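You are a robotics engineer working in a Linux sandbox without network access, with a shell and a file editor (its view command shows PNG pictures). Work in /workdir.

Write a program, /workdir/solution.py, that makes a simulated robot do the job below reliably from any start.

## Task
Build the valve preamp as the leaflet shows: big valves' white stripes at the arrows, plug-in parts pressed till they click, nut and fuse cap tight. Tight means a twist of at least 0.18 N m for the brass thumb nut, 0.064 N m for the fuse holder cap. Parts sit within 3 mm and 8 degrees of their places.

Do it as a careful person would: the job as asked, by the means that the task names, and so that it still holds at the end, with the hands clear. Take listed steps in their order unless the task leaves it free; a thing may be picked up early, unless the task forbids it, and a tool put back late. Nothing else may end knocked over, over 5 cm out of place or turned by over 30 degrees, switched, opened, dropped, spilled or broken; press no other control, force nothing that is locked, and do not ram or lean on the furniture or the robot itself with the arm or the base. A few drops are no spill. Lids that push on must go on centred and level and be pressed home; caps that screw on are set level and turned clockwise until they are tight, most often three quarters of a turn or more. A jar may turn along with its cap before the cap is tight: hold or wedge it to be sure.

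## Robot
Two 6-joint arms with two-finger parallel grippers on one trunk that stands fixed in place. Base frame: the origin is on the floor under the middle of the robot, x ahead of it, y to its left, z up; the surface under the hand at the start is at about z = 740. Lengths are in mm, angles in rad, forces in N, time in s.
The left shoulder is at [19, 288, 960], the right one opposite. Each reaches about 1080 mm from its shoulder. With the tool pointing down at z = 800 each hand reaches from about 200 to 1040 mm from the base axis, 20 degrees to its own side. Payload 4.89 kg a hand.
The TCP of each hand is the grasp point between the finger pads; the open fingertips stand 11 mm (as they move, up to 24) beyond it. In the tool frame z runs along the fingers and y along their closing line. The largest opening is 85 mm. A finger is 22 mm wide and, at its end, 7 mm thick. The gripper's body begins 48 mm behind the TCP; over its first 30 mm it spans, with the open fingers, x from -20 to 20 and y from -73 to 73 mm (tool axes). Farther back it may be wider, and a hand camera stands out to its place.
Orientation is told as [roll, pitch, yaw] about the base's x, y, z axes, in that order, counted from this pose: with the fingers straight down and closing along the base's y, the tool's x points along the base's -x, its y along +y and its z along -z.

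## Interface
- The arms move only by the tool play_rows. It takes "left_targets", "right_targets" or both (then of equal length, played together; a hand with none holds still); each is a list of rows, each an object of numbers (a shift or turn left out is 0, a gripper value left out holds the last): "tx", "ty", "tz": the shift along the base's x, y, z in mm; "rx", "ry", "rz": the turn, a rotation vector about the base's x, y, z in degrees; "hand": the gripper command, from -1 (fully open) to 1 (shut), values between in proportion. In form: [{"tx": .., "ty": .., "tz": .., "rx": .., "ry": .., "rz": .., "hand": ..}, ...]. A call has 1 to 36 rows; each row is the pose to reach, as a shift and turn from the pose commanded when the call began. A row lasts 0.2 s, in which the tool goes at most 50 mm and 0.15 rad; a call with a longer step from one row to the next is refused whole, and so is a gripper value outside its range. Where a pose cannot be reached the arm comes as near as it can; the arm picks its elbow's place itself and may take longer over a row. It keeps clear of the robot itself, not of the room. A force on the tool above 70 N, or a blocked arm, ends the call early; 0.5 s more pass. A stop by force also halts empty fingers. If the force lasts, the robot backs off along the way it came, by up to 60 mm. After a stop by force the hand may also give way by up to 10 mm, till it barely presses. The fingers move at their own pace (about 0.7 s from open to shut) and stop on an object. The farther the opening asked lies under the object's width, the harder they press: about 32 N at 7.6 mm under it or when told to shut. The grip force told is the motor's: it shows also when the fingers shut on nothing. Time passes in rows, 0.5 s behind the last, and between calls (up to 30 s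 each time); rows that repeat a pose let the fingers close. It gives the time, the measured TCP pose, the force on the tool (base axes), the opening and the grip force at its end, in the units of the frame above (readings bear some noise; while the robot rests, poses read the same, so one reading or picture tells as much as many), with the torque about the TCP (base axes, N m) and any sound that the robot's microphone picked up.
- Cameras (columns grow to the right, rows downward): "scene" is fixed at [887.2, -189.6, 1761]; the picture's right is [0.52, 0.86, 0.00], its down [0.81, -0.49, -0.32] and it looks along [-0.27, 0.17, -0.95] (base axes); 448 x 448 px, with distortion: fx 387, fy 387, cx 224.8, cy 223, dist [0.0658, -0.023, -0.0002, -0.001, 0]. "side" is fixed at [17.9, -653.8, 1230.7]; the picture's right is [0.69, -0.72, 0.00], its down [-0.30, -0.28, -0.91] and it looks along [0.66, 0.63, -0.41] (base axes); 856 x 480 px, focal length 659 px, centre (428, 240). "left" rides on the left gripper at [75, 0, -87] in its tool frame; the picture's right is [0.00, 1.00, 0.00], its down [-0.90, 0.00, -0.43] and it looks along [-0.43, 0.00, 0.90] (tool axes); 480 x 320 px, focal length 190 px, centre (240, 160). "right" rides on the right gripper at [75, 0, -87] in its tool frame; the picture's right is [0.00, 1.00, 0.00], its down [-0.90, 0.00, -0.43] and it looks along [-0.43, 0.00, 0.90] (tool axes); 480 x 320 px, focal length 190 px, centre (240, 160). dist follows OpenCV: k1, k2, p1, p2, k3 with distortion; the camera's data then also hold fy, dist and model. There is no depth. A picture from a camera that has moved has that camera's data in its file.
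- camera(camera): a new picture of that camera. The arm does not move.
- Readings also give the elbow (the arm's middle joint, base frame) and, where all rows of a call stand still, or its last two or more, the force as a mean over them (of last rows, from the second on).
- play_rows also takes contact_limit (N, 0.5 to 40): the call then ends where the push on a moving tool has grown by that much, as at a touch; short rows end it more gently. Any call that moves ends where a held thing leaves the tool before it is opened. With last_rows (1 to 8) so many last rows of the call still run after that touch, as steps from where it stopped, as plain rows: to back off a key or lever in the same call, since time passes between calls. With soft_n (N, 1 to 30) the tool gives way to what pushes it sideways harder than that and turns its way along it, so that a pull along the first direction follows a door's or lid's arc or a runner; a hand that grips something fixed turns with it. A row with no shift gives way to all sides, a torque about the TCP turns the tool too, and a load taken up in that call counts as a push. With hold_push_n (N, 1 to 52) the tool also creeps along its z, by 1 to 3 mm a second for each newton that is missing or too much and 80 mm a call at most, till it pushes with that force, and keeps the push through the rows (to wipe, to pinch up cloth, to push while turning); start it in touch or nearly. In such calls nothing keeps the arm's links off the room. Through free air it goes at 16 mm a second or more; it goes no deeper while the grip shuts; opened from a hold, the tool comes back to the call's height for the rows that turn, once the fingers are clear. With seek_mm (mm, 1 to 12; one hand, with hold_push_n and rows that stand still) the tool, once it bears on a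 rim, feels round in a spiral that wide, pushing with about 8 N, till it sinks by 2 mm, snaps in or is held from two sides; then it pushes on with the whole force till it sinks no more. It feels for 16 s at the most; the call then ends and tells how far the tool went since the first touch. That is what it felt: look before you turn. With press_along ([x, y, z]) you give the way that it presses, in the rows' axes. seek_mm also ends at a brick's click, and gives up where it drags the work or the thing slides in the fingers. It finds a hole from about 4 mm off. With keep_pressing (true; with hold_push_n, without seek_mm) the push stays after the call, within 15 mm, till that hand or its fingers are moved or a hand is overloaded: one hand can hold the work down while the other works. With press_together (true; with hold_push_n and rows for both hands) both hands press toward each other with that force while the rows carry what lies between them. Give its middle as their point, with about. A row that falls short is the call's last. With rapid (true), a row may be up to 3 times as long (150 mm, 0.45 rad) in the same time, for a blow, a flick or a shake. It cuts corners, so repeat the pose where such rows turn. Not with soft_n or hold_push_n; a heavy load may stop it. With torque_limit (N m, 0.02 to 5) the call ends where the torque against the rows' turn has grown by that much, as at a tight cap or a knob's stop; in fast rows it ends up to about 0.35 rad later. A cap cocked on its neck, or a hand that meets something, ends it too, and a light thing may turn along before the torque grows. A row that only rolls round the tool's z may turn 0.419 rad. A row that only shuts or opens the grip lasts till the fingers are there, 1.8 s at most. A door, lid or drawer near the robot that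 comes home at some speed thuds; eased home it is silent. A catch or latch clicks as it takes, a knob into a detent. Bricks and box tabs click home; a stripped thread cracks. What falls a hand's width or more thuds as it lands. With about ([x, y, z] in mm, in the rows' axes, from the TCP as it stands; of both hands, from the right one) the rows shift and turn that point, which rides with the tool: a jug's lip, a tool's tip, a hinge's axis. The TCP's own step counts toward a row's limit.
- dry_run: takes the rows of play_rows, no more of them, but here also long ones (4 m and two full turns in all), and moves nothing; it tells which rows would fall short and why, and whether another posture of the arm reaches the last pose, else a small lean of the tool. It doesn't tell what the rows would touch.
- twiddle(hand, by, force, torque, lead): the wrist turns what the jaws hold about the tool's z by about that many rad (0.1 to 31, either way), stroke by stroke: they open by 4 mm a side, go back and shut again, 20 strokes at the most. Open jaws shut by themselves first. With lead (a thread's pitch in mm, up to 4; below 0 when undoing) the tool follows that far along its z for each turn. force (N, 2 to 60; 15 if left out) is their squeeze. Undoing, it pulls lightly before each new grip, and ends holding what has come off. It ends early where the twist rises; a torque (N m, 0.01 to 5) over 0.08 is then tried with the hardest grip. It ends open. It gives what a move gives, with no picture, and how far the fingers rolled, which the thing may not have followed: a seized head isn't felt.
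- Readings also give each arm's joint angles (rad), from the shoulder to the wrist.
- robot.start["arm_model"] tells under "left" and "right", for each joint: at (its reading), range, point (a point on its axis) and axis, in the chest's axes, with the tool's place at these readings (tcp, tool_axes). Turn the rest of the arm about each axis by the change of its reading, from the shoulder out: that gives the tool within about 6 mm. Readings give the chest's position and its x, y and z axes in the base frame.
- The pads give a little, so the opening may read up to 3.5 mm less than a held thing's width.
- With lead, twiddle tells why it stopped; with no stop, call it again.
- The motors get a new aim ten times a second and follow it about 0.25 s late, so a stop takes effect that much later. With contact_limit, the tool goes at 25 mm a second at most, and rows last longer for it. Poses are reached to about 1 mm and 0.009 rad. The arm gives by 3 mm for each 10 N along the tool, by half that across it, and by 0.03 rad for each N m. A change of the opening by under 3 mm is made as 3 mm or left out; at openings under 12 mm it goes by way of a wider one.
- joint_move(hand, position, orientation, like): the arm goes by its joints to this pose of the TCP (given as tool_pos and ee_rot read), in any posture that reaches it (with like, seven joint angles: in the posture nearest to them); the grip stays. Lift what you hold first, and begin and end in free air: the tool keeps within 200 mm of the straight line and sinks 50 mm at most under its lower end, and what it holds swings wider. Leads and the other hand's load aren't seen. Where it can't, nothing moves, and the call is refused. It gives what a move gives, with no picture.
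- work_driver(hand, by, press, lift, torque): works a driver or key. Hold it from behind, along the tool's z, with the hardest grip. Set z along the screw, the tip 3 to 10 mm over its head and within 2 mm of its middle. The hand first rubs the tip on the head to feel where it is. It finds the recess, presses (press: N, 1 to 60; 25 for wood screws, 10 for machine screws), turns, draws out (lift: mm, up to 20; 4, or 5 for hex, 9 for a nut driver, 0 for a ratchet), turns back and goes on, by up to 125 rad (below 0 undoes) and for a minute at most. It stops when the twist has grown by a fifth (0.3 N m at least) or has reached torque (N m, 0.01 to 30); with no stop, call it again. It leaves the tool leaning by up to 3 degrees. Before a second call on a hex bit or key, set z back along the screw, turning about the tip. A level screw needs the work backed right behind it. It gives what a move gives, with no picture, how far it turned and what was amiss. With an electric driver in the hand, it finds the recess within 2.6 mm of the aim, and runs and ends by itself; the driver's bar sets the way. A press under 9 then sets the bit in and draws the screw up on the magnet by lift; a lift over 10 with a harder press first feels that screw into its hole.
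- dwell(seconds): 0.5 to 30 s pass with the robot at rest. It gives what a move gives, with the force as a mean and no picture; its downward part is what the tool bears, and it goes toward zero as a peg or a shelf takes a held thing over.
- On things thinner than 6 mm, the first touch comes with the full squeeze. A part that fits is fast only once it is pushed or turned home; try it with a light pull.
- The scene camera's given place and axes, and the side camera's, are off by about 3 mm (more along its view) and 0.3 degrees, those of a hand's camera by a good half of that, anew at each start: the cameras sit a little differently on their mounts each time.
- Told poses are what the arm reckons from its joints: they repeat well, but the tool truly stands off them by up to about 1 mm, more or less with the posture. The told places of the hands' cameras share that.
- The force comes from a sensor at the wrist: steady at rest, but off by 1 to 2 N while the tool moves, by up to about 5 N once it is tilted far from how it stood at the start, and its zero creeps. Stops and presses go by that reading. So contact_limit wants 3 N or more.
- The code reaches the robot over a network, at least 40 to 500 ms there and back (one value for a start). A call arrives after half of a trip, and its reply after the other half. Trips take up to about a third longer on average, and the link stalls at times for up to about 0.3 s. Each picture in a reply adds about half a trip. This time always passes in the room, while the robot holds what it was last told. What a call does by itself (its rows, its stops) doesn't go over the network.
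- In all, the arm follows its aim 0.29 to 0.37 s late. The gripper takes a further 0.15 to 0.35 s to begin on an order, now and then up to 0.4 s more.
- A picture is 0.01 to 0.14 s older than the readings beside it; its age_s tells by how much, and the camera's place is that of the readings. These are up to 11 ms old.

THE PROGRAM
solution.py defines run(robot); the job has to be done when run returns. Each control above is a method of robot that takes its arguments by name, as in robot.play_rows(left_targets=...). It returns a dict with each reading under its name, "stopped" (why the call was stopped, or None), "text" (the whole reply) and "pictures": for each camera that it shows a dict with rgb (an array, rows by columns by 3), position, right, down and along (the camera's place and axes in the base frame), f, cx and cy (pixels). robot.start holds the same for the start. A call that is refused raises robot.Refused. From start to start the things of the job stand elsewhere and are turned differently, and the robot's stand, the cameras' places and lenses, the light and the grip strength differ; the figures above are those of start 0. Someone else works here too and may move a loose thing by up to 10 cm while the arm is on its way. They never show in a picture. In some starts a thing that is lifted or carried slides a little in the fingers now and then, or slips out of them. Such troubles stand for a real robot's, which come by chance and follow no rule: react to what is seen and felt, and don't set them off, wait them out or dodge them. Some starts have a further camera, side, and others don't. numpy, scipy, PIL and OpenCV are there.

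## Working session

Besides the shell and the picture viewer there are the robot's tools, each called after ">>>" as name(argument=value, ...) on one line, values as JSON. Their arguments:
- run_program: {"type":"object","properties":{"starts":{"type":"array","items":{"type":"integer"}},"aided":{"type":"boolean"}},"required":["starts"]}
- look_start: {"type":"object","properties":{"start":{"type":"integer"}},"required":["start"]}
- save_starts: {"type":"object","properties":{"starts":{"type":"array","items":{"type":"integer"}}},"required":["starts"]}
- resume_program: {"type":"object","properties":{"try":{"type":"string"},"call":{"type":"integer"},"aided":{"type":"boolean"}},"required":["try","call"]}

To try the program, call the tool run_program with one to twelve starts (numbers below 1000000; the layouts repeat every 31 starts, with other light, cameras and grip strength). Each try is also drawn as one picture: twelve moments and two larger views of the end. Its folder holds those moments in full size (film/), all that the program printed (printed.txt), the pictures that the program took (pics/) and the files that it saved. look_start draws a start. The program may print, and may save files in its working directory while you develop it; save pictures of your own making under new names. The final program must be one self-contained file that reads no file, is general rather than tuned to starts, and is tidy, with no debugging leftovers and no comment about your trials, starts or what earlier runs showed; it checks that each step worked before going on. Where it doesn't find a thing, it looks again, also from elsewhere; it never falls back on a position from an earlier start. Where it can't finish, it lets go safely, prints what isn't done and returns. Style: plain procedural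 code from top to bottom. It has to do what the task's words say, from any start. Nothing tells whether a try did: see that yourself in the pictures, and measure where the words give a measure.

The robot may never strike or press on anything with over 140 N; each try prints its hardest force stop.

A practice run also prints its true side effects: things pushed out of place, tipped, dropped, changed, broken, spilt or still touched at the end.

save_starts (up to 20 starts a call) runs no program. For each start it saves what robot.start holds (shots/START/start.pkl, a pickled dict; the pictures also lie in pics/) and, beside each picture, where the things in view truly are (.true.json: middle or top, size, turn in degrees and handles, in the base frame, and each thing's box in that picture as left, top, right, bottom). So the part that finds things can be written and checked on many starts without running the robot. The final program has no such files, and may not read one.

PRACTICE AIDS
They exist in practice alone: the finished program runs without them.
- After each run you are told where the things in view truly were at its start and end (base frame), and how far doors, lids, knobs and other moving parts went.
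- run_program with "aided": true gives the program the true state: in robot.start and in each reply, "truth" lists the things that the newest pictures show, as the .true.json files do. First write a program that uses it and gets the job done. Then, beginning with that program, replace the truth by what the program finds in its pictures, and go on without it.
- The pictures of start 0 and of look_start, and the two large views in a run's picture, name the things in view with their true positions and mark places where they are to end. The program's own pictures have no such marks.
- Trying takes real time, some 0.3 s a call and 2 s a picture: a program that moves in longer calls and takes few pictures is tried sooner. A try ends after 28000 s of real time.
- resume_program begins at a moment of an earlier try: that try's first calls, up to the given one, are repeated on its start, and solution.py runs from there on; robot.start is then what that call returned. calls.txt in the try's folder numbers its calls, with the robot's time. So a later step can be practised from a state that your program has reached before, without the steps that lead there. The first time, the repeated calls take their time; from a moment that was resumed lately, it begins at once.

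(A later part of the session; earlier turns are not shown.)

```bash
cd /workdir && cat dev/hook.py dev/wrap.py build.py dev/rep.py; cut -c1-220 runs/017_start126/log.txt | tail -80
```

```text
import pickle as _pk, os as _os, time as _time, traceback as _tb
def log(*a):
    with open('log.txt','a') as f: print(*a,file=f)
class Spy:
    def __init__(s,robot): s.r=robot; s.start=robot.start; s.Refused=robot.Refused; s.n=0; s.truth={}; s.t0=_time.time(); s.pics=0; s.save=True
    def __getattr__(s,name):
        def call(**kw):
            import sys
            who=[f.name for f in _tb.extract_stack()[:-1] if f.name not in('play','<module>','<lambda>','<listcomp>','<dictcomp>')][-3:]
            r=getattr(s.r,name)(**kw); s.n+=1
            if r.get('truth') is not None: s.last_truth=r['truth']
            if name=='camera':
                if s.save: _pk.dump(dict(pictures=r['pictures'],truth=r.get('truth'),read={k:v for k,v in cell.reading.items() if k not in('pictures','truth')},mount=dict(cell.mount),who=who),open('v%04d.pkl'%s.n,'wb'))
                log(s.n,'camera',kw['camera'],'/'.join(who)); return r
            extra=[l for l in r['text'].split('\n') if not l.startswith(('left_','right_','t:','chest','left joints','right joints','taken','stops so','stopped in'))]
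            opts={k:v for k,v in kw.items() if not k.endswith('_targets') and k!='rapid'}
            log(s.n,name if name!='play_rows' else '','/'.join(who),opts or '','t',r.get('t'),'real',round(_time.time()-s.t0),('STOP '+r['stopped'].split(';')[0]) if r.get('stopped') else '',extra or '')
            if 't' in r:
                for h in HANDS:
                    if h+'_targets' in kw or kw.get('hand')==h: log('     ',h[0],r[h+'_tool_pos'],r[h+'_ee_rot'],'F',r[h+'_wrist_force'],'T',r[h+'_torque'],'w',r[h+'_gripper_width'],r[h+'_gripper_force'])
            return r
        return call


# ---- dev wrappers: log estimates against the truth, snapshot state for resume
np.set_printoptions(precision=1,suppress=True,linewidth=200)
NAMES={'rubber transformer pad':'pad','ring transformer':'transformer','steel clamp disc':'disc','brass thumb nut':'nut','cartridge fuse':'fuse','fuse holder cap':'cap','rectifier valve':'rectifier','output valve':'output','filter capacitor':'capacitor','small input valve':'small','valve shield':'shield','large gain knob':'knob'}
def _truth(part):
    T=[t for t in getattr(cell.robot,'last_truth',None) or [] if NAMES.get(t['name'])==part.kind]
    return min(T,key=lambda t:norm(t['centre']-part.middle),default=None)
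def _cmp(part,rot=None):
    t=_truth(part); s='est %s tilt %.1f'%(part.middle,np.degrees(np.arccos(np.clip(part.axis[2],-1,1))))
    if t:
        e=part.middle-t['centre']; s+=' true %s tilt %s yaw %s err %s'%(t['centre'],t['tilt'],t['yaw'],e)
        if rot is not None: s+=' errtool %s'%(e@rot)
    return s
def _state(tag):
    for h,p in cell.held.items():
        q=held_part(h); s=''
        if p.stripe is not None:
            d=tool_pose(h)[1]@p.stripe; s=' estyaw %.1f chassis %.1f'%(np.degrees(wrap(np.arctan2(d[1],d[0])+np.pi/2)),np.degrees(wrap(cell.chassis[3])))
        log('#',tag,h,p.kind,'intool',p.middle,(p.axis*57.3),'foot %.1f'%foot_height(h),_cmp(q,tool_pose(h)[1])+s)
def _wrap(name,before=None,after=None):
    f=globals()[name]
    def g(*a,**k):
        if before: before(*a,**k)
        try: r=f(*a,**k)
        except Trouble as e:
            if not hasattr(e,'told'): log('#! TROUBLE in',name,e); e.told=True
            raise
        if after: after(r,*a,**k)
        return r
    globals()[name]=g
def _snap(kind,site,again):
    log('#### install',kind,site,'call',cell.robot.n,'t',cell.reading.get('t'))
    _pk.dump({k:v for k,v in vars(cell).items() if k not in('robot','reading')},open('cell%04d.pkl'%cell.robot.n,'wb'))
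_wrap('install',_snap,lambda r,kind,site,again:log('# done',kind,site,_cmp(seated_part(kind,site))))
for _n in 'close_on take show hand_over bring_to_site lower push leave_or_lift'.split(): _wrap(_n,None,lambda r,*a,_n=_n,**k:_state(_n+' '+str(cell.clicked if _n in('lower','push') else '')))
_wrap('plan_grip',None,lambda g,part,pl:log('# grip',part.kind,g.hand,'room %.1f gap %s lean %.0f'%(g.room,g.gap,np.degrees(np.arccos(-g.rot[2,2]))),'score %.2f ev %.2f'%(part.score,part.evidence),_cmp(part)))
_wrap('refit_held',None,lambda r,*a:log('# refit found %.2f'%r.found))
_fe=fit_edges
def fit_edges(*a,**k):
    r=_fe(*a,**k); cell.last_found=r[1]; return r
_wrap('relocate_chassis',None,lambda r,*a:log('# chassis %.2f'%cell.last_found,cell.chassis[:3],'%.2f'%np.degrees(cell.chassis[3])))
_wrap('sits_in_place',None,lambda r,*a:log('# sits',r))
_wrap('stripe_in_front',None,lambda r,p,v,f:log('# stripe_error %.1f'%np.degrees(np.arctan2(np.cross(f,r)[2],f@r))))
_wrap('put_down',None,lambda r,*a:log('# put_down',_cmp(r)))
_wrap('right_way_round',None,lambda r,p,v:v[0].get('foreign') and log('# way round %.2f -> %.2f flipped'%(p.evidence,r.evidence),r.axis@p.axis<0))
_wrap('update_parts',None,lambda r,*a:log('# loose',len(cell.loose),'missed',[p.kind for p in cell.loose if p.missed]))
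_wrap('take_stock',None,lambda r:_pk.dump(dict(chassis=cell.chassis,mat=cell.mat,mount=cell.mount,table=cell.table),open('bench.pkl','wb')))
_ts=take_stock
def take_stock():
    import fcntl
    while True:
        for i in range(7):
            f=open('/workdir/tmp/slot%d'%i,'w')
            try: fcntl.flock(f,fcntl.LOCK_EX|fcntl.LOCK_NB)
            except OSError: f.close(); continue
            try: return _ts()
            finally: f.close()
        __import__('select').select([],[],[],3)
_run=run
def run(robot):
    _pk.dump(robot.start,open('start.pkl','wb'))
    try: _run(Spy(robot))
    except BaseException:
        log('#! CRASH',_tb.format_exc()); print(_tb.format_exc()[-400:])
    log('#### end t',cell.reading.get('t'))
import glob,sys
src=''.join(open(f).read() for f in sorted(glob.glob('/workdir/src/*.py')))
open('/workdir/dev/sol.py','w').write(src)
if len(sys.argv)>1:
    open('/workdir/solution.py','w').write(src+''.join(open(f).read() for f in sys.argv[1:] if f!='final'))
# rep.py NNN : compact report of a batch
import sys,glob,re
for d in sorted(glob.glob('/workdir/runs/%s_*'%sys.argv[1])):
    try: L=open(d+'/log.txt').read().split('\n')
    except OSError: continue
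    out=[]; step=''; st=[]; ch=[]; rf=[]
    for i,l in enumerate(L):
        if l.startswith('#### install'): step=l.split()[3]+':'+l.split()[2][:5]
        m=re.match(r'(\d+) ',l)
        if m: n=m.group(1)
        if l.startswith('#!'): out.append('%s@%s %s'%(step,n,l[14:]))
        if re.search('heard: (?!snap)',l): out.append('%s@%s %s'%(step,n,re.search('heard: [^\']*',l).group(0)))
        if l.startswith('# sits False') or l.startswith('# put_down') or l.startswith('# regrip') or 'flipped True' in l: out.append('%s@%s %s'%(step,n,l[2:14]))
        if 'STOP' in l and not re.search('as much as was asked|torque grew|rose to the torque|sank and bears',l): out.append('%s@%s %s'%(step,n,l[l.index('STOP'):][:130]))
        if 'out of reach' in l and 'dry_run' not in l and not l.startswith('#'): out.append('%s@%s short:%s'%(step,n,l.split()[1]))
        if l.startswith('# stripe_error'): st.append(l.split()[-1])
        if l.startswith('# done') and step[-5:] in('recti','outpu') and 'yaw' in l and st: st[-1]+='/%d'%((float(re.search(r'yaw (\S+)',l).group(1))-cy+180)%360-180)
        if l.startswith('# chassis'): cy=float(l.split()[-1]); ch.append(float(l.split()[2]))
        if l.startswith('# refit'): rf.append(float(l.split()[-1]))
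    print(d.split('start')[-1],'L%d'%(int(d.split('start')[-1])%31),[l for l in L if l.startswith('#### end')][-1:],'stripe',' '.join(st),'minfound chassis',min(ch,default=0),'refit',min(rf,default=0))
    last=None
    for o in out:
        if re.sub(r'@\d+','',o)!=last: print('    ',o)
        last=re.sub(r'@\d+','',o)
#### install cap fuse call 392 t 743.0
393  look_from/travel/move  t 745.5 real 565  
      l [527.0, 169.0, 850.4] [0.004, 0.003, 0.787] F [-0.4, -0.5, -0.1] T [0.06, -0.06, 0.01] w 85.1 0.0
394 camera left look_from/look_at_table/look
395  look_from/travel/move  t 747.8 real 567  
      l [654.0, 42.3, 850.1] [0.004, 0.002, 0.786] F [-0.4, 0.3, -0.1] T [-0.05, -0.06, 0.01] w 85.1 0.0
396 camera left look_from/look_at_table/look
397  look_from/travel/move  t 750.0 real 569  
      l [537.6, 52.2, 849.7] [-0.007, 0.0, 0.787] F [-0.3, -0.4, -0.1] T [0.05, -0.05, -0.01] w 85.1 0.0
398 camera left look_from/look_at_table/look
# loose 11 missed []
399 dry_run g/plan_grip/can_reach  t None real 577  ['every row is in reach']
# grip cap left room 7.0 gap 7 lean 0 score 2.18 ev 0.00 est [551.9  66.3 761.4] tilt 0.0 true [552.0, 66.0, 761.0] tilt 0 yaw -126.0 err [-0.1  0.3  0.4]
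400  take/travel/move  t 756.8 real 578  
      l [552.3, 66.4, 818.5] [-0.002, -0.002, -0.002] F [-0.7, 0.2, 0.1] T [-0.03, -0.09, 0.01] w 36.0 0.0
401 camera left take/look_at_table/look
402  close_on/feel_towards/shift_by {'contact_limit': 6} t 759.7 real 580  
      l [552.2, 66.0, 782.9] [-0.002, -0.002, 0.0] F [-0.1, -0.1, 0.3] T [0.0, -0.02, 0.01] w 36.0 0.0
403  g/close_on/set_grip  t 761.2 real 582  
      l [552.2, 66.1, 782.8] [-0.002, -0.002, 0.0] F [-0.5, -0.3, 0.5] T [0.01, -0.07, 0.01] w 22.9 38.4
# close_on  left cap intool [ 0.3  0.  21.4] [ -0.1  -0.  -57.3] foot -47.6 est [551.9  66.1 761.4] tilt 0.1 true [552.0, 66.0, 761.0] tilt 0 yaw -126.0 err [-0.1  0.1  0.4] errtool [ 0.1  0.1 -0.4]
404  g/take/shift_by  t 763.2 real 585  
      l [551.6, 66.3, 842.9] [-0.002, -0.002, 0.0] F [-0.2, 0.0, -0.5] T [-0.02, -0.01, -0.03] w 22.9 38.3
# take  left cap intool [ 0.3  0.  21.4] [ -0.1  -0.  -57.3] foot 12.5 est [551.3  66.3 821.5] tilt 0.1 true [551.0, 66.0, 821.0] tilt 0 yaw -126.0 err [0.3 0.3 0.5] errtool [-0.3  0.3 -0.5]
405  bring_to_site/travel/move  t 765.0 real 587  
      l [551.7, 66.3, 899.8] [-0.002, -0.002, 0.0] F [-0.5, 0.0, -0.5] T [0.0, -0.05, -0.02] w 22.9 38.3
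406  bring_to_site/travel/move  t 767.1 real 590  
      l [737.8, 74.1, 900.2] [0.002, -0.003, -0.253] F [-0.2, -0.2, -0.3] T [0.02, -0.03, -0.02] w 22.9 38.7
407  bring_to_site/travel/move  t 768.4 real 592  
      l [737.7, 73.7, 879.4] [0.002, -0.004, -0.262] F [-0.7, -0.3, 0.2] T [0.05, -0.1, -0.01] w 22.9 38.9
408 camera left g/bring_to_site/look
# chassis 0.85 [680.8 -39.4 797. ] -134.74
409  bring_to_site/align/move  t 770.3 real 594  
      l [736.8, 74.3, 859.7] [0.002, -0.002, -0.262] F [-0.5, 0.0, 0.4] T [-0.01, -0.07, -0.01] w 22.9 38.7
410  bring_to_site/align/move  t 771.6 real 596  
      l [737.7, 73.7, 858.7] [0.002, -0.002, -0.253] F [-0.5, 0.1, 0.0] T [-0.05, -0.1, 0.01] w 22.9 38.9
411  bring_to_site/align/move  t 772.9 real 598  
      l [736.9, 74.3, 859.7] [-0.007, 0.0, -0.253] F [-0.4, -0.3, -0.4] T [0.02, -0.05, 0.0] w 22.9 38.6
# bring_to_site  left cap intool [ 0.3  0.  21.4] [ -0.1  -0.  -57.3] foot 29.3 est [736.6  74.2 838.3] tilt 0.4 true [736.0, 74.0, 838.0] tilt 0 yaw -140.0 err [0.6 0.2 0.3] errtool [-0.5  0.4 -0.3]
412  lower/feel_towards/shift_by {'contact_limit': 4} t 774.6 real 601 STOP stopped in row 1 (left hand): the force on the tool changed by as much as was asked 
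      l [737.1, 73.9, 847.2] [-0.005, 0.0, -0.253] F [-0.4, -0.1, 0.1] T [0.03, -0.03, -0.04] w 22.3 39.1
413  lower/feel_towards/shift_by {'contact_limit': 4} t 776.0 real 605 STOP stopped in row 1 (left hand): the force on the tool changed by as much as was asked 
      l [737.0, 74.0, 847.2] [-0.009, -0.002, -0.251] F [0.5, -0.6, 0.4] T [-0.02, -0.03, -0.02] w 22.3 38.4
# lower False left cap intool [ 0.3  0.  21.4] [ -0.1  -0.  -57.3] foot 16.8 est [736.7  73.9 825.8] tilt 0.5 true [737.0, 74.0, 825.0] tilt 0 yaw -139.0 err [-0.3 -0.1  0.8] errtool [ 0.3 -0.2 -0.8]
414  seat/g/push {'hold_push_n': 9, 'press_along': [0, 0, -1], 'seek_mm': 4} t 782.0 real 624 STOP stopped in row 5 (left hand): it sank and bears again, or is held from two sides ['the left tool went since the first tou
      l [736.8, 73.9, 847.1] [0.0, -0.01, -0.271] F [1.0, -0.4, 1.0] T [0.0, 0.01, -0.02] w 22.3 38.3
# push False left cap intool [ 0.3  0.  21.4] [ -0.1  -0.  -57.3] foot 16.7 est [736.7  73.9 825.7] tilt 0.5 true [737.0, 74.0, 825.0] tilt 0 yaw -139.0 err [-0.3 -0.1  0.7] errtool [ 0.2 -0.1 -0.7]
415  lower/feel_towards/shift_by {'contact_limit': 4} t 783.3 real 628 STOP stopped in row 1 (left hand): the force on the tool changed by as much as was asked 
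      l [736.8, 73.9, 847.0] [0.0, -0.01, -0.271] F [0.7, -0.3, 0.6] T [0.19, -0.02, -0.03] w 22.3 39.0
# lower False left cap intool [ 0.3  0.  21.4] [ -0.1  -0.  -57.3] foot 16.6 est [736.7  73.9 825.6] tilt 0.5 true [737.0, 74.0, 825.0] tilt 0 yaw -139.0 err [-0.3 -0.1  0.6] errtool [ 0.2 -0.1 -0.6]
416  leave_or_lift/let_go/set_grip  t 785.0 real 632  
      l [736.8, 73.9, 847.0] [0.002, -0.01, -0.269] F [-0.2, 0.2, 0.6] T [-0.05, -0.03, -0.03] w 35.3 0.1
417  leave_or_lift/let_go/shift_by  t 786.4 real 633  
      l [736.0, 74.2, 874.8] [0.002, -0.01, -0.269] F [-0.1, -0.1, -0.2] T [0.01, -0.03, -0.03] w 35.3 0.0
418  take_upright/travel/move  t 789.3 real 637  
      l [736.7, 73.9, 888.7] [-0.005, 0.002, 2.407] F [-0.2, -0.1, -0.2] T [0.0, -0.03, -0.02] w 35.3 0.1
419 camera left tighten/take_upright/look
# chassis 0.82 [681.3 -39.  797. ] -134.78
420  take_upright/align/move  t 791.4 real 640  
      l [737.5, 74.6, 864.3] [0.005, -0.003, 2.405] F [-0.2, 0.0, 0.1] T [-0.02, -0.05, 0.0] w 35.3 0.0
421  take_upright/feel_towards/shift_by {'contact_limit': 5} t 793.1 real 641  
      l [737.4, 74.7, 844.5] [0.005, -0.003, 2.405] F [-0.3, -0.2, 0.1] T [-0.01, -0.03, -0.01] w 35.3 0.0
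422  tighten/take_upright/set_grip  t 794.6 real 644  
      l [737.0, 73.6, 844.7] [0.007, -0.004, 2.405] F [-2.0, -2.7, 0.6] T [-0.01, 0.02, 0.0] w 22.9 38.4
423 twiddle tighten/<genexpr>/twist {'hand': 'left', 'by': 14, 'force': 15, 'torque': 0.09, 'lead': 1.0} t 837.4 real 742  ['fingers rolled: 13.998', 'strokes: 5']
      l [736.7, 73.9, 842.2] [-0.009, -0.002, -2.173] F [-0.6, 0.0, 0.0] T [-0.03, -0.09, -0.02] w 34.0 0.0
424 twiddle tighten/<genexpr>/twist {'hand': 'left', 'by': 14, 'force': 15, 'torque': 0.09, 'lead': 1.0} t 872.5 real 819 STOP the twist at the wrist rose to the torque asked for ['fingers rolled: 4.485', 'strokes: 4', '
      l [736.7, 73.8, 840.9] [-0.004, 0.014, -0.728] F [0.0, -0.2, 0.1] T [-0.01, -0.01, -0.01] w 33.7 0.1
425  install/tighten/set_grip  t 874.2 real 821  
      l [736.7, 73.8, 840.9] [-0.004, 0.014, -0.728] F [0.2, -0.2, 0.5] T [0.0, 0.02, -0.01] w 36.7 0.0
426  install/tighten/shift_by  t 875.7 real 822  
      l [737.1, 73.8, 890.9] [-0.004, 0.014, -0.728] F [0.0, -0.4, -0.5] T [0.03, 0.0, 0.0] w 36.7 0.0
427 camera left g/install/look
# sits True
# done cap fuse est [737.5  74.4 821. ] tilt 0.0 true [737.0, 74.0, 821.0] tilt 0 yaw -138.0 err [ 0.5  0.4 -0. ]
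428  draw_back/park/move  t 877.7 real 825  
      l [736.9, 73.6, 1000.3] [-0.002, 0.014, -0.728] F [-0.1, -0.3, -0.1] T [0.04, -0.01, 0.0] w 36.7 0.1
429  draw_back/park/move  t 880.8 real 828  
      l [429.7, 520.0, 1079.9] [-0.006, -0.005, -0.007] F [-0.1, -0.5, -0.2] T [0.07, -0.04, -0.01] w 36.7 0.1
#### end t 880.8
```

```bash
cd /workdir && grep -n "####" runs/017_start126/log.txt; grep -v "^      " runs/017_start126/log.txt | cut -c1-260 | sed -n 1,110p
```

```text
1:#### install nut bolt call 198 t 359.2
23:#### install nut bolt call 208 t 377.9
39:#### install nut bolt call 216 t 391.6
316:#### install fuse fuse call 353 t 674.9
395:#### install cap fuse call 392 t 743.0
474:#### end t 880.8
#### install nut bolt call 198 t 359.2
199  take_upright/travel/move  t 362.9 real 4  
200 camera left tighten/take_upright/look
# chassis 0.74 [681.8 -39.2 797. ] -134.94
201  take_upright/align/move  t 364.9 real 7  
202  take_upright/align/move  t 366.2 real 8  
203  take_upright/feel_towards/shift_by {'contact_limit': 5} t 367.9 real 10  
204  tighten/take_upright/set_grip  t 369.7 real 14  
205  install/tighten/set_grip  t 371.4 real 18  
206  install/tighten/shift_by  t 372.9 real 19  
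#! TROUBLE in install the nut did not come tight
207  draw_back/park/move  t 374.4 real 21  
208  draw_back/park/move  t 377.9 real 24  
#### install nut bolt call 208 t 377.9
209  look_from/travel/move  t 381.2 real 28  
210 camera left look_from/look_at_table/look
211  look_from/travel/move  t 383.8 real 32  
212 camera left look_from/look_at_table/look
213  look_from/travel/move  t 385.9 real 35  
214 camera left look_from/look_at_table/look
# loose 13 missed []
#! TROUBLE in install the nut has moved
215  draw_back/park/move  t 388.3 real 39  
216  draw_back/park/move  t 391.6 real 43  
#### install nut bolt call 216 t 391.6
217  look_from/travel/move  t 395.4 real 47  
218 camera left look_from/look_at_table/look
219  look_from/travel/move  t 397.9 real 51  
220  look_from/travel/move  t 399.3 real 52  
221 camera left look_from/look_at_table/look
222  look_from/travel/move  t 401.1 real 55  
223  look_from/travel/move  t 402.7 real 57  
224  look_from/travel/move  t 404.0 real 58  
225 camera left look_from/look_at_table/look
# loose 13 missed []
226 dry_run g/plan_grip/can_reach  t None real 62  ['every row is in reach']
# grip nut left room -1.1 gap 7 lean 12 score 1.66 ev -0.00 est [730.9  46.  809.3] tilt 91.8 true [731.0, 46.0, 809.0] tilt 90 yaw 166.0 err [-0.1  0.   0.3]
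227 dry_run g/plan_grip/can_reach  t None real 83  ['every row is in reach']
# grip nut left room 0.1 gap 7 lean 18 score 1.66 ev -0.00 est [730.9  46.  809.3] tilt 91.8 true [731.0, 46.0, 809.0] tilt 90 yaw 166.0 err [-0.1  0.   0.3]
228  take/travel/move  t 418.6 real 85  
229  take/travel/move  t 421.8 real 88  
230  take/travel/move  t 423.1 real 90  
231 camera left take/look_at_table/look
232  close_on/feel_towards/shift_by {'contact_limit': 6} t 426.1 real 94  
233  g/close_on/set_grip  t 427.7 real 97  
# close_on  left nut intool [ 1.9 -0.  21.4] [-56.    0.  -12.2] foot 12.6 est [730.6  46.1 809.4] tilt 91.8 true [731.0, 46.0, 809.0] tilt 90 yaw 168.0 err [-0.4  0.1  0.4] errtool [ 0.1  0.5 -0.3]
234  g/take/shift_by  t 429.8 real 101  
# take  left nut intool [ 1.9 -0.  21.4] [-56.    0.  -12.2] foot 71.1 est [730.7  45.9 867.9] tilt 91.7 true [731.0, 46.0, 868.0] tilt 90 yaw 168.0 err [-0.3 -0.1 -0.1] errtool [0.1 0.3 0.1]
235 dry_run g/put_down/can_reach  t None real 103  ['every row is in reach']
236  put_down/travel/move  t 432.6 real 106  
237  put_down/travel/move  t 434.1 real 108  
238  put_down/feel_towards/shift_by {'contact_limit': 4} t 436.6 real 112 STOP stopped in row 2 (left hand): the force on the tool changed by as much as was asked 
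239  put_down/feel_towards/shift_by {'contact_limit': 4} t 437.9 real 115 STOP stopped in row 1 (left hand): the force on the tool changed by as much as was asked 
240  put_down/let_go/set_grip  t 439.6 real 119  
241  put_down/let_go/shift_by  t 441.9 real 122  
# put_down est [836.  123.  760.5] tilt 89.9 true [837.0, 124.0, 761.0] tilt 90 yaw -179.0 err [-1.  -1.  -0.5]
242  look_from/travel/move  t 444.8 real 125  
243 camera left look_from/look_at_table/look
244  look_from/travel/move  t 447.4 real 129  
245 camera left look_from/look_at_table/look
246  look_from/travel/move  t 449.7 real 132  
247 camera left look_from/look_at_table/look
# loose 13 missed []
248 dry_run g/plan_grip/can_reach  t None real 138  ['every row is in reach']
# grip nut left room 7.0 gap 7 lean 1 score 2.19 ev -0.00 est [837.  124.  761.1] tilt 88.5 true [837.0, 124.0, 761.0] tilt 90 yaw -179.0 err [0.  0.  0.1]
249  take/travel/move  t 455.3 real 141  
250 camera left take/look_at_table/look
251  close_on/feel_towards/shift_by {'contact_limit': 6} t 458.4 real 145  
252  g/close_on/set_grip  t 459.9 real 148  
# close_on  left nut intool [-9.3 -0.  15.1] [-57.3   0.    0. ] foot -36.0 est [836.7 124.  761.1] tilt 88.5 true [837.0, 124.0, 761.0] tilt 90 yaw -179.0 err [-0.3  0.   0.1] errtool [-0.   0.3 -0.1]
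253  g/take/shift_by  t 462.0 real 152  
# take  left nut intool [-9.3 -0.  15.1] [-57.3   0.    0. ] foot 24.1 est [836.6 124.  821.2] tilt 88.5 true [837.0, 124.0, 821.0] tilt 90 yaw -179.0 err [-0.4  0.   0.2] errtool [-0.   0.4 -0.2]
254  show/travel/move  t 464.6 real 157  
255  show/travel/move  t 467.7 real 164  
256  g/show/move  t 469.2 real 166  
257  g/show/move  t 470.5 real 168  
258 camera right g/show/look
259  g/show/move  t 473.4 real 174  
260 camera right g/show/look
261  g/show/move  t 476.2 real 180  
262 camera right g/show/look
263  g/show/move  t 479.0 real 186  
264 camera right g/show/look
265  g/show/move  t 481.0 real 190  
# refit found 0.41
# show  left nut intool [-9.4 -0.  16. ] [-56.6  -0.1   9.1] foot 134.4 est [585.1  43.2 933.9] tilt 67.7 true [586.0, 44.0, 934.0] tilt 61 yaw -18.0 err [-0.9 -0.8 -0.1] errtool [-1.  -0.3  0.7]
266  g/hand_over/move  t 483.4 real 195  
267  g/hand_over/move  t 485.8 real 199  
268  g/hand_over/move  t 487.3 real 202  
269  close_on/feel_towards/shift_by {'contact_limit': 6} t 489.6 real 205  
270  g/close_on/set_grip  t 491.3 real 209  
# close_on  left nut intool [-9.4 -0.  16. ] [-56.6  -0.1   9.1] foot 128.4 est [592.2  48.5 930. ] tilt 44.9 true [592.0, 49.0, 930.0] tilt 37 yaw 18.0 err [ 0.2 -0.5  0. ] errtool [-0.3  0.2  0.4]
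# close_on  right nut intool [-0.6 -0.  20.1] [  0.2   0.  -57.3] foot 128.4 est [592.1  48.5 930. ] tilt 44.8 true [592.0, 49.0, 930.0] tilt 37 yaw 18.0 err [ 0.1 -0.5  0. ] errtool [ 0.1  0.4 -0.4]
271  hand_over/let_go/set_grip  t 492.8 real 211  
272  hand_over/let_go/shift_by  t 494.7 real 214  
# hand_over  right nut intool [-0.6 -0.  20.1] [  0.2   0.  -57.3] foot 128.0 est [592.1  48.4 929.6] tilt 44.7 true [592.0, 49.0, 930.0] tilt 37 yaw 18.0 err [ 0.1 -0.6 -0.4] errtool [ 0.1  0.7 -0.1]
273  g/show/move  t 496.7 real 217  
274  show/travel/move  t 498.6 real 220  
275  show/travel/move  t 499.9 real 222  
276  g/show/move  t 501.4 real 224  
277  g/show/move  t 502.7 real 226  
278 camera left g/show/look
279  g/show/move  t 505.5 real 232  
280 camera left g/show/look
281  g/show/move  t 508.3 real 237  
282 camera left g/show/look
283  g/show/move  t 511.2 real 242  
284 camera left g/show/look
285  g/show/move  t 513.2 real 246  
# refit found 0.55
```

```bash
cd /workdir && grep -v "^      " runs/017_start126/log.txt | cut -c1-300 | sed -n 111,150p; grep -n -A1 "twiddle" runs/017_start126/log.txt | cut -c1-330
```

```text
# show  right nut intool [-1.3  0.  21. ] [  5.7   0.  -57. ] foot 127.4 est [590.8  47.9 929.3] tilt 40.8 true [591.0, 48.0, 931.0] tilt 39 yaw 60.0 err [-0.2 -0.1 -1.7] errtool [-1.   0.7  1.1]
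286  bring_to_site/park/move  t 516.1 real 250  
287  bring_to_site/travel/move  t 520.2 real 257  
288 camera right g/bring_to_site/look
# chassis 0.69 [680.3 -40.4 797. ] -134.54
289  bring_to_site/align/move  t 522.0 real 260  
290  bring_to_site/align/move  t 523.4 real 261  
# bring_to_site  right nut intool [-1.3  0.  21. ] [  5.7   0.  -57. ] foot 64.3 est [781.    1.  867.8] tilt 0.2 true [780.0, 1.0, 869.0] tilt 9 yaw -143.0 err [ 1.  -0.  -1.2] errtool [-1.1 -0.3  1.1]
291  lower/feel_towards/shift_by {'contact_limit': 4} t 525.1 real 264 STOP stopped in row 1 (right hand): the force on the tool changed by as much as was asked 
292  lower/feel_towards/shift_by {'contact_limit': 4} t 526.4 real 267 STOP stopped in row 1 (right hand): the force on the tool changed by as much as was asked 
293  lower/feel_towards/shift_by {'contact_limit': 4} t 527.8 real 270 STOP stopped in row 1 (right hand): the force on the tool changed by as much as was asked 
# lower False right nut intool [-1.3  0.  21. ] [  5.7   0.  -57. ] foot 49.5 est [782.    0.9 853. ] tilt 0.2 true [782.0, 1.0, 855.0] tilt 5 yaw -143.0 err [ 0.  -0.1 -2. ] errtool [-0.2 -0.1  2. ]
294  seat/g/push {'hold_push_n': 9, 'press_along': [0, 0, -1], 'seek_mm': 4} t 533.3 real 285 STOP stopped in row 5 (right hand): it sank and bears again, or is held from two sides ['the right tool went since the first touch: [0.3, 0.1, -0.1]']
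# push False right nut intool [-1.3  0.  21. ] [  5.7   0.  -57. ] foot 42.5 est [782.3   0.9 846. ] tilt 0.4 true [782.0, 1.0, 849.0] tilt 0 yaw -143.0 err [ 0.3 -0.1 -3. ] errtool [-0.5 -0.2  3. ]
295  lower/feel_towards/shift_by {'contact_limit': 4} t 534.4 real 288  
# lower False right nut intool [-1.3  0.  21. ] [  5.7   0.  -57. ] foot 47.9 est [782.3   0.9 851.4] tilt 0.3 true [782.0, 1.0, 855.0] tilt 0 yaw -143.0 err [ 0.3 -0.1 -3.6] errtool [-0.6 -0.1  3.6]
296  leave_or_lift/let_go/set_grip  t 535.9 real 290  
297  leave_or_lift/let_go/shift_by  t 537.0 real 291  
298  take_upright/travel/move  t 540.2 real 294  
299 camera right tighten/take_upright/look
# chassis 0.62 [680.  -40.8 797. ] -134.74
300  take_upright/align/move  t 542.2 real 296  
301  take_upright/feel_towards/shift_by {'contact_limit': 5} t 543.9 real 297  
302  tighten/take_upright/set_grip  t 545.8 real 300  
303  tighten/tighten_nut/roll {'hold_push_n': 3, 'torque_limit': 0.12} t 549.7 real 310  
304  tighten/tighten_nut/set_grip  t 551.6 real 313  
305  tighten/tighten_nut/move  t 556.4 real 316  
306  tighten_nut/align/move  t 557.7 real 316  
307  tighten_nut/align/move  t 559.0 real 317  
308  tighten_nut/align/move  t 560.3 real 318  
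309  tighten/tighten_nut/set_grip  t 561.8 real 321  
310  tighten/tighten_nut/roll {'hold_push_n': 3, 'torque_limit': 0.12} t 565.8 real 332  
311  tighten/tighten_nut/set_grip  t 567.7 real 335  
312  tighten/tighten_nut/move  t 572.4 real 338  
313  tighten_nut/align/move  t 573.7 real 340  
314  tighten_nut/align/move  t 575.0 real 341  
315  tighten_nut/align/move  t 576.4 real 342  
316  tighten/tighten_nut/set_grip  t 577.9 real 344  
317  tighten/tighten_nut/roll {'hold_push_n': 3, 'torque_limit': 0.12} t 581.7 real 356  
318  tighten/tighten_nut/set_grip  t 583.7 real 359  
307:350 twiddle tighten/tighten_nut/twist {'hand': 'right', 'by': 3, 'force': 15, 'torque': 0.3, 'lead': 1.0} t 671.7 real 487 STOP the twist at the wrist rose to the torque asked for ['fingers rolled: 0.017', 'strokes: 2', 'stopped: the twist at the wrist rose to the torque asked for']
308-      r [781.5, 1.3, 864.1] [-0.004, -0.005, 1.351] F [0.4, -0.1, -0.3] T [0.0, 0.04, -0.01] w 36.0 0.1
--
459:423 twiddle tighten/<genexpr>/twist {'hand': 'left', 'by': 14, 'force': 15, 'torque': 0.09, 'lead': 1.0} t 837.4 real 742  ['fingers rolled: 13.998', 'strokes: 5']
460-      l [736.7, 73.9, 842.2] [-0.009, -0.002, -2.173] F [-0.6, 0.0, 0.0] T [-0.03, -0.09, -0.02] w 34.0 0.0
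461:424 twiddle tighten/<genexpr>/twist {'hand': 'left', 'by': 14, 'force': 15, 'torque': 0.09, 'lead': 1.0} t 872.5 real 819 STOP the twist at the wrist rose to the torque asked for ['fingers rolled: 4.485', 'strokes: 4', 'stopped: the twist at the wrist rose to the torque asked for']
462-      l [736.7, 73.8, 840.9] [-0.004, 0.014, -0.728] F [0.0, -0.2, 0.1] T [-0.01, -0.01, -0.01] w 33.7 0.1
```

```bash
cd /workdir && cp -r src tmp/src_017 && python3 build.py && awk '{n=length($0); if(n>120)a++; if(n>130)b++; if(n>140)c++} END{print a,b,c}' dev/sol.py; python3 -m pyflakes dev/sol.py 2>&1 | head; python3 -m black --version 2>&1 | head -1; python3 - <<'E'
import ast,re,collections
s=open('/workdir/dev/sol.py').read()
t=ast.parse(s)
names=[]
for n in t.body:
    if isinstance(n,ast.FunctionDef): names.append(n.name)
    if isinstance(n,ast.Assign):
        for x in ast.walk(n.targets[0]):
            if isinstance(x,ast.Name): names.append(x.id)
for n in names:
    c=len(re.findall(r'\b'+n+r'\b',s))
    if c<=1: print('unused',n)
print([n for n in names if len(re.findall(r'\b'+n+r'\b',s))==2])
E
awk 'length($0)>120{print FILENAME":"FNR": "length($0)}' src/*.py | wc -l
```

```text
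84 34 5
python3.13: No module named pyflakes
python3.13: No module named black
unused run
['CAMERA_IN_TOOL', 'CORNERS', 'wrap', 'rows_to', 'finger_links', 'edges_near', 'SOCKET_RIMS', 'MAT_EDGES', 'fit_chassis', 'fit_mat', 'find_bench', 'INSIDES', 'BACKDROPS', 'RIVALS', 'measure_grey', 'find_table', 'find_leaflet', 'skin', 'unrest', 'guesses_for', 'sunk_in', 'best_fit', 'find_parts', 'search_for', 'side_grips', 'ease_of', 'choose', 'pick_up', 'may_roll_off', 'carried_along', 'hold_as', 'stripe_in_turn', 'stripe_in_front', 'hand_over', 'TALL', 'LEEWAY', 'choose_yaw', 'bring_to_site', 'press_home', 'take_upright', 'tighten_nut', 'tighten', 'install', 'STEPS', 'take_stock']
84
```

```bash
cd /workdir && awk 'length($0)>120{print substr(FILENAME,5,2)":"FNR":"$0}' src/*.py; cat dev/ed.py
```

```text
10:146:    """Play rows for one or both hands and tell why they stopped early. Notices a click, and a part that has left the fingers."""
10:150:        if opening_of(hand) < cell.held[hand].width / 2 or f"({hand} hand): the held thing left" in (cell.reading["stopped"] or ""):
10:152:            cell.loose.append(changed(part, middle=part.middle - UP * ground_gap(part.kind, part.middle[None], part.axis[None])))
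10:172:    last = inverse(hand, position, rot)[0] if norm(rotation) > 0.15 or (abs(first[5]) > 2.7 and norm(position - start) > 70) else None
10:251:    """Fingers, palm, camera and wrist as blocks in the tool's frame: middle, axes, half sizes, rounding about their z."""
10:256:    body = [((0, 0, -75), (20, 38, 15), 0), ((66, 0, -100), (32, 24, 24), 0), ((0, 0, -110), (0, 0, 38), 40), ((0, 0, -220), (0, 0, 80), 50)]
10:257:    return blocks + [(np.array(middle, float), np.eye(3), np.array(half, float), rounding) for middle, half, rounding in body]
20:113:                                   weighted @ ((pull * places).sum(1) / (total + 1e-9)) + (guess - numbers) / spread ** 2)
30:9:               (("filter1", "filter2"), 11.7, 15.7), (("input1", "input2"), 8.8, 11.8), (("input1", "input2"), 7.8, 6.2)]
30:11:    circle(np.r_[SITES[site], height], radius, int(1.5 * radius)) for sites, height, radius in SOCKET_RIMS for site in sites])
30:12:STANDS = [(215, 105, 19, 12), (290, 105, 19, 12), (365, 105, 19, 12), (215, 15, 14, 12), (280, 15, 14, 12), (-90, -105, 11, 12),
30:14:MAT_EDGES = joined(rectangle(*MAT_HALF, 0, 15) + [circle((u, v, height), radius, 20) for u, v, radius, height in STANDS[:6]])
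30:24:    return np.maximum(np.where((blue > 40) & (blue < 190), np.clip((blue / (image[..., 0] + 8) - 0.78) * 10, -1, 1), -0.5),
30:43:        score = 2 * cv2.boxFilter(turned, -1, inner, normalize=False) - cv2.boxFilter(turned, -1, outer, normalize=False)
30:58:    rough, hand = find_rectangle(views, redness, CHASSIS_HALF, np.r_[cell.chassis[:2], DECK_Z], 200, 3), views[0]["hand"]
30:61:                      np.r_[rough + [0, 0, 0, flip], cell.mount[hand]], spread, (6, 4, 2.5, 1.5, 1, 0.7)) for flip in (0, np.pi)]
30:108:            move({hand: looking_pose(hand, placed(cell.mat, [spots[hand], v, 0]), side, height) for hand in HANDS}, FULL_OPENING)
40:9:    transformer=[(0, 7, 24, 29, "copper", 0.5, 1, 0), (7, 23, 29, 29, "copper", 0.5, 1, 0.3), (23, 30, 29, 24, "copper", 0, 1, 0.5)],
40:14:    rectifier=[(0, 12, 9, 9, "glass", 0, 0, 0), (12, 32, 15, 15, "brown", 1, 2, 1), (32, 68, 14.5, 21, "glass", 0, 0.7, 0),
40:16:    output=[(0, 12, 9, 9, "glass", 0, 0, 0), (12, 32, 15, 15, "black", 1, 2, 1), (32, 84, 14.3, 14.3, "glass", 0, 1, 0.5),
40:19:    small=[(0, 6, 6.2, 6.2, "glass", 0.7, 1, 0), (6, 45, 10.4, 10.4, "glass", 0.3, 1, 0), (45, 51, 10.4, 6.5, "glass", 0, 1.5, 0.3),
40:26:COUNTS = dict(transformer=1, capacitor=2, pad=1, rectifier=1, disc=1, output=2, nut=1, shield=2, knob=1, cap=1, small=2, fuse=1)
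40:35:    return SimpleNamespace(kind=kind, middle=np.array(middle, float), axis=unit(axis), evidence=0.0, missed=False, doubted=False)
40:48:    return max([r0 + (r1 - r0) * (height - h0) / (h1 - h0) for h0, h1, r0, r1, *_ in SECTIONS[kind] if h0 <= height <= h1] + [0])
40:62:        for height, radius, weight, end_on in ((h0, r0, lower, eye_height < h0 < 8), (h1, r1, upper, eye_height > h1 > length - 8)):
40:69:                points, directions, weights = line(foot + h0 * axis + r0 * out, foot + h1 * axis + r1 * out, 2 + int(h1 - h0) // 8)
40:81:    return (points[..., 2] < DECK_Z - 2) & (crossing[..., 0] < CHASSIS_HALF[0] + 1) & (crossing[..., 1] < CHASSIS_HALF[1] + 1)
40:87:    return np.concatenate([along_part(part, height) + (radius + margin) * across for h0, h1, r0, r1, *_ in SECTIONS[part.kind]
40:108:        return [(shifted(view, x[5:]), (points - part.middle) @ rot.T + part.middle + axes @ x[:3], directions @ rot.T, weights)
40:112:    return changed(part, middle=part.middle + axes @ x[:3], axis=turn(tilts @ x[3:5]) @ part.axis, found=found, slack=x[5:])
40:116:    """One arm does not know the other's place exactly, so its camera may be shifted in a fit to what the other holds."""
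50:30:SEATS = dict(pad=[(-220, 110, 14)], disc=[(-320, 110, 15)], fuse=[(-90, -105, 16)], rectifier=[(u, 105, 53) for u in (215, 290, 365)],
50:33:FITTINGS = dict(bolt=(9.7, 54), rect=(16.5, 12), out1=(16.5, 12), out2=(16.5, 12), filter1=(15.7, 12), filter2=(15.7, 12),
50:50:        colours = [sample(view["image"], pixels)[(sample(view["free"], pixels) > 0.9) & ~behind_chassis(view["eye"], spots)]
50:82:        return sum(sample(image * halved(view["free"]), project(view, spots) / 2 - 0.25) @ signs for view, image in zip(views, images))
50:92:    cell.table = fit_signs(views, brights, np.r_[front, right], np.sign(np.r_[front[:, 1], -right[:, 0]]), (447, -212, 0), (12, 12, 0.02))
50:102:        points += [leaflet_points(across * LEAFLET_HALF, inset)] + [leaflet_points(s * (LEAFLET_HALF - inset), up) for s in (-1, 1)]
50:108:    """Note how much each pixel speaks for each material rather than for the backdrop, and where the backdrop is known."""
50:112:    backdrop = like["mat"] + like["wood"] + like["red"] * silhouettes(view, [chassis]) + like["cork"] * silhouettes(view, stands)
50:115:    view["signs"] = np.vstack([(like[name] - against[name]) / (like[name] + against[name] + 0.25 * (rest - like[name]) + 0.02)
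50:118:    sheet = leaflet_points(*lattice(np.linspace(-1, 1, 9) * (LEAFLET_HALF + 6), np.linspace(-4, LEAFLET_HEIGHT, 9)).reshape(-1, 2).T)
50:123:    view["known"] = halved(view["free"]) * silhouettes(view, [table]) * (1 - silhouettes(view, clutter)) * np.where(glare, 0.15, 1).astype(np.float32)
50:141:            patches.append((ring * radius + UP * (h0 + (h1 - h0) * share), (ring * (h1 - h0) + UP * (r0 - r1)) * radius / count, material))
50:167:            area = np.maximum(np.einsum("ijk,ijk->ij", sight, normals[near]), 0) / norm(view["eye"] - middles[near])[:, None] ** 3
50:179:    lowest = np.array([middles + (h - LENGTH[kind] / 2) * axes + r * (axes * axes[:, 2:] - UP) / (norm(axes[:, :2])[:, None] + 0.05)
50:198:        points = np.concatenate([end + radius * RING @ frame(outward).T - d * outward for d in np.linspace(0, depth, 6)])
50:265:    """How sure a fit is: by its colours and edges, more so for the fuse in its stand, less where grips have come to nothing."""
50:268:    return colour_score(fit.kind, fit.middle[None], fit.axis[None], views)[0] + 3 * fit.found + 0.5 * on_stand - 0.15 * min(failures, 2)
50:273:    offsets = np.array([along_part(part, LENGTH[part.kind] * share) for share in (0.2, 0.5, 0.8)]) - along_part(other, 0)
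50:275:               norm(np.cross(offset, other.axis)) < radius_at(other.kind, offset @ other.axis) + 0.4 * RADIUS[part.kind] for offset in offsets)
60:6:SEATING = dict(pad=(0, 54), transformer=(4, 54), disc=(34, 54), nut=(39.5, 54), fuse=(0, 19), cap=(12, 19), rectifier=(1, 12),
60:33:            rings += [radius * heading(angle) + height * UP for angle in np.linspace(0, 2 * np.pi, int(radius * 2) + 1, endpoint=False)]
60:38:    profile = [(0, 0)] + [pair for h0, h1, r0, r1, *_ in SECTIONS[part.kind] for pair in ((h0, r0), (h1, r1))] + [(LENGTH[part.kind], 0)]
60:49:    chassis += [revolved(((0, radius), (height, radius), (height, 0))) + [*SITES[site], 0] for site, (radius, height) in FITTINGS.items()]
60:51:    sheet = leaflet_points(*lattice(np.linspace(-1, 1, 60) * (LEAFLET_HALF + 3), np.linspace(-5, LEAFLET_HEIGHT, 40)).reshape(-1, 2).T)
60:52:    parts = [part_surface(part) for part in cell.loose + seated_parts() if not (without and same_place(part, without, 0.1))]
60:59:    """The least distance, up to 30 mm, between blocks that ride with the tool and the points of a cloud or the ground."""
60:67:        gaps = np.hypot(np.maximum(aside, 0), np.maximum(beyond[:, 2], 0)) + np.minimum(np.maximum(aside, beyond[:, 2]), 0)
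60:93:        if all(room_for(*pose, blocks, cloud) > (needed if height == 0 else 22) for pose in zip(np.linspace(first, last, count), rots)):
70:45:    """Check the loose parts around a point against new pictures, and look for those that are no longer where they were."""
70:89:GRIPS = dict(pad=(56, (5, 3), ()), transformer=(56.5, (22, 17), ((4, 57),)), disc=(50, (9, 6), ()), nut=(25, (11, 8, 6), ((-3, 25),)),
70:90:             fuse=(6.3, (10, 7), ((7, 6.3),)), cap=(22, (15, 11, 8), ((-1, 22),)), rectifier=(32, (22,), ((21.5, 30.5), (65, 42))),
70:99:    return SimpleNamespace(kind=part.kind, middle=part.middle, position=position, rot=rot, width=width, gap=gap, cost=cost,
70:105:    for angle, slant, (rank, depth), gap in product(np.arange(count) * 2 * np.pi / count, slants, enumerate(depths), (7, 4.5, 3)):
70:112:            np.radians([0, -12, 12, -25, 25, -38, 38]), np.radians([0, -12, 12, -25, -38]), (-1, 1), enumerate(places), (9, 4.5), (7, 4.5, 3)):
70:115:        yield grip_at(part, height, rot, width, min(inset, width / 2 - 0.5), gap, 3 + 0.7 * rank + 4 * abs(slant) + 0.8 * (inset < 9))
70:144:        grip.cost += sum(2.5 for old in cell.failed if norm(old.position - grip.position) < 6 and abs(old.rot[:, 1] @ grip.rot[:, 1]) > 0.98)
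70:149:            like_refused = any(hand == other and norm(rot[:, 2] - grip.rot[:, 2]) < 0.05 and rot[:, 0] @ grip.rot[:, 0] > 0.5
70:192:    cell.held[hand] = changed(held, middle=held.middle * [1, 0, 1], axis=unit(held.axis * [1, 0, 1]), width=opening_of(hand), stripe=None)
70:253:    merits = np.minimum(cKDTree(cloud[:, :2]).query(spots[:, :2])[0], LENGTH[part.kind] / 2 + 20) - 0.04 * norm(spots - tool_pose(hand)[0])
70:259:        choices.append((room_for(position + 6 * UP, rot, blocks, cloud) + rot[:, 0] @ tool_pose(hand)[1][:, 0], position, rot))
75:31:    return max((refine(start, views, [spread, 0.4, spread], [0.04 * spread, 0.01], (4, 2.5, 1.5, 1, 0.7), rot) for start in starts),
75:41:    """Directions from a big valve's axis, a degree apart on the side that a view shows, and how bright its base is there."""
75:42:    outward = np.array([heading(angle) for angle in np.radians(np.arange(-70, 71))]) @ frame(part.axis, view["eye"] - part.middle).T
75:48:    """Roughly the direction of the white stripe of a valve that was turned before a camera; glints do not turn with it."""
75:61:    contrast = np.sqrt(np.maximum(np.roll(slope, 10), 0) * np.maximum(-np.roll(slope, -10), 0)) * (outward @ front > 0.85)
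75:74:    rots = sorted((rot for rot in rots if inverse(hand, position, rot)[1]), key=lambda rot: inverse(hand, position, rot)[0][5])
75:111:    cloud = np.concatenate([block_surface(block, 3) for block in gripper_blocks(opening_of(giver))[:-1]]) @ rot.T + position
75:115:    grip = next((grip for grip in rate_grips(grips, cloud) if grip.room > -1 and inverse(taker, grip.position, grip.rot)[1]), None)
80:17:    pose, found = fit_edges(lambda x: [(view, *edges_at(CHASSIS_EDGES, x))], cell.chassis, (2, 2, 0.05, 0.01), (3, 2, 1.5, 1, 0.7))
80:98:    """Take a part that stands loose in its socket anew and press it till it clicks; a big valve is first turned to the arrow."""
80:103:    grips = [grip for grip in top_grips(moved(part, np.eye(3), UP), [0]) if abs(inverse(hand, grip.position, grip.rot)[0][5]) < 2.4]
90:6:         ("rectifier", "rect"), ("output", "out1"), ("output", "out2"), ("capacitor", "filter1"), ("capacitor", "filter2"),
90:61:                      mount={hand: np.zeros(6) for hand in HANDS}, grey={}, loose=[], seated=[], held={}, lost=[], failed=[],
def sub(f,a,b,n=1):
    p='/workdir/src/'+[x for x in __import__('os').listdir('/workdir/src') if x.startswith(str(f))][0]; s=open(p).read()
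    assert s.count(a)>=1 and (n==0 or s.count(a)==n),(f,s.count(a),a[:60]); open(p,'w').write(s.replace(a,b))
def fn(f,name,text):
    import re
    p='/workdir/src/'+[x for x in __import__('os').listdir('/workdir/src') if x.startswith(str(f))][0]; s=open(p).read()
    m=re.search(r'^def %s\(.*?(?=^\n\n\S|\Z)'%name,s,re.S|re.M); assert m,name
    t=text.strip('\n')+'\n' if text else ''
    open(p,'w').write(s[:m.start()]+t+s[m.end():] if text else s[:m.start()-2]+s[m.end():])
```

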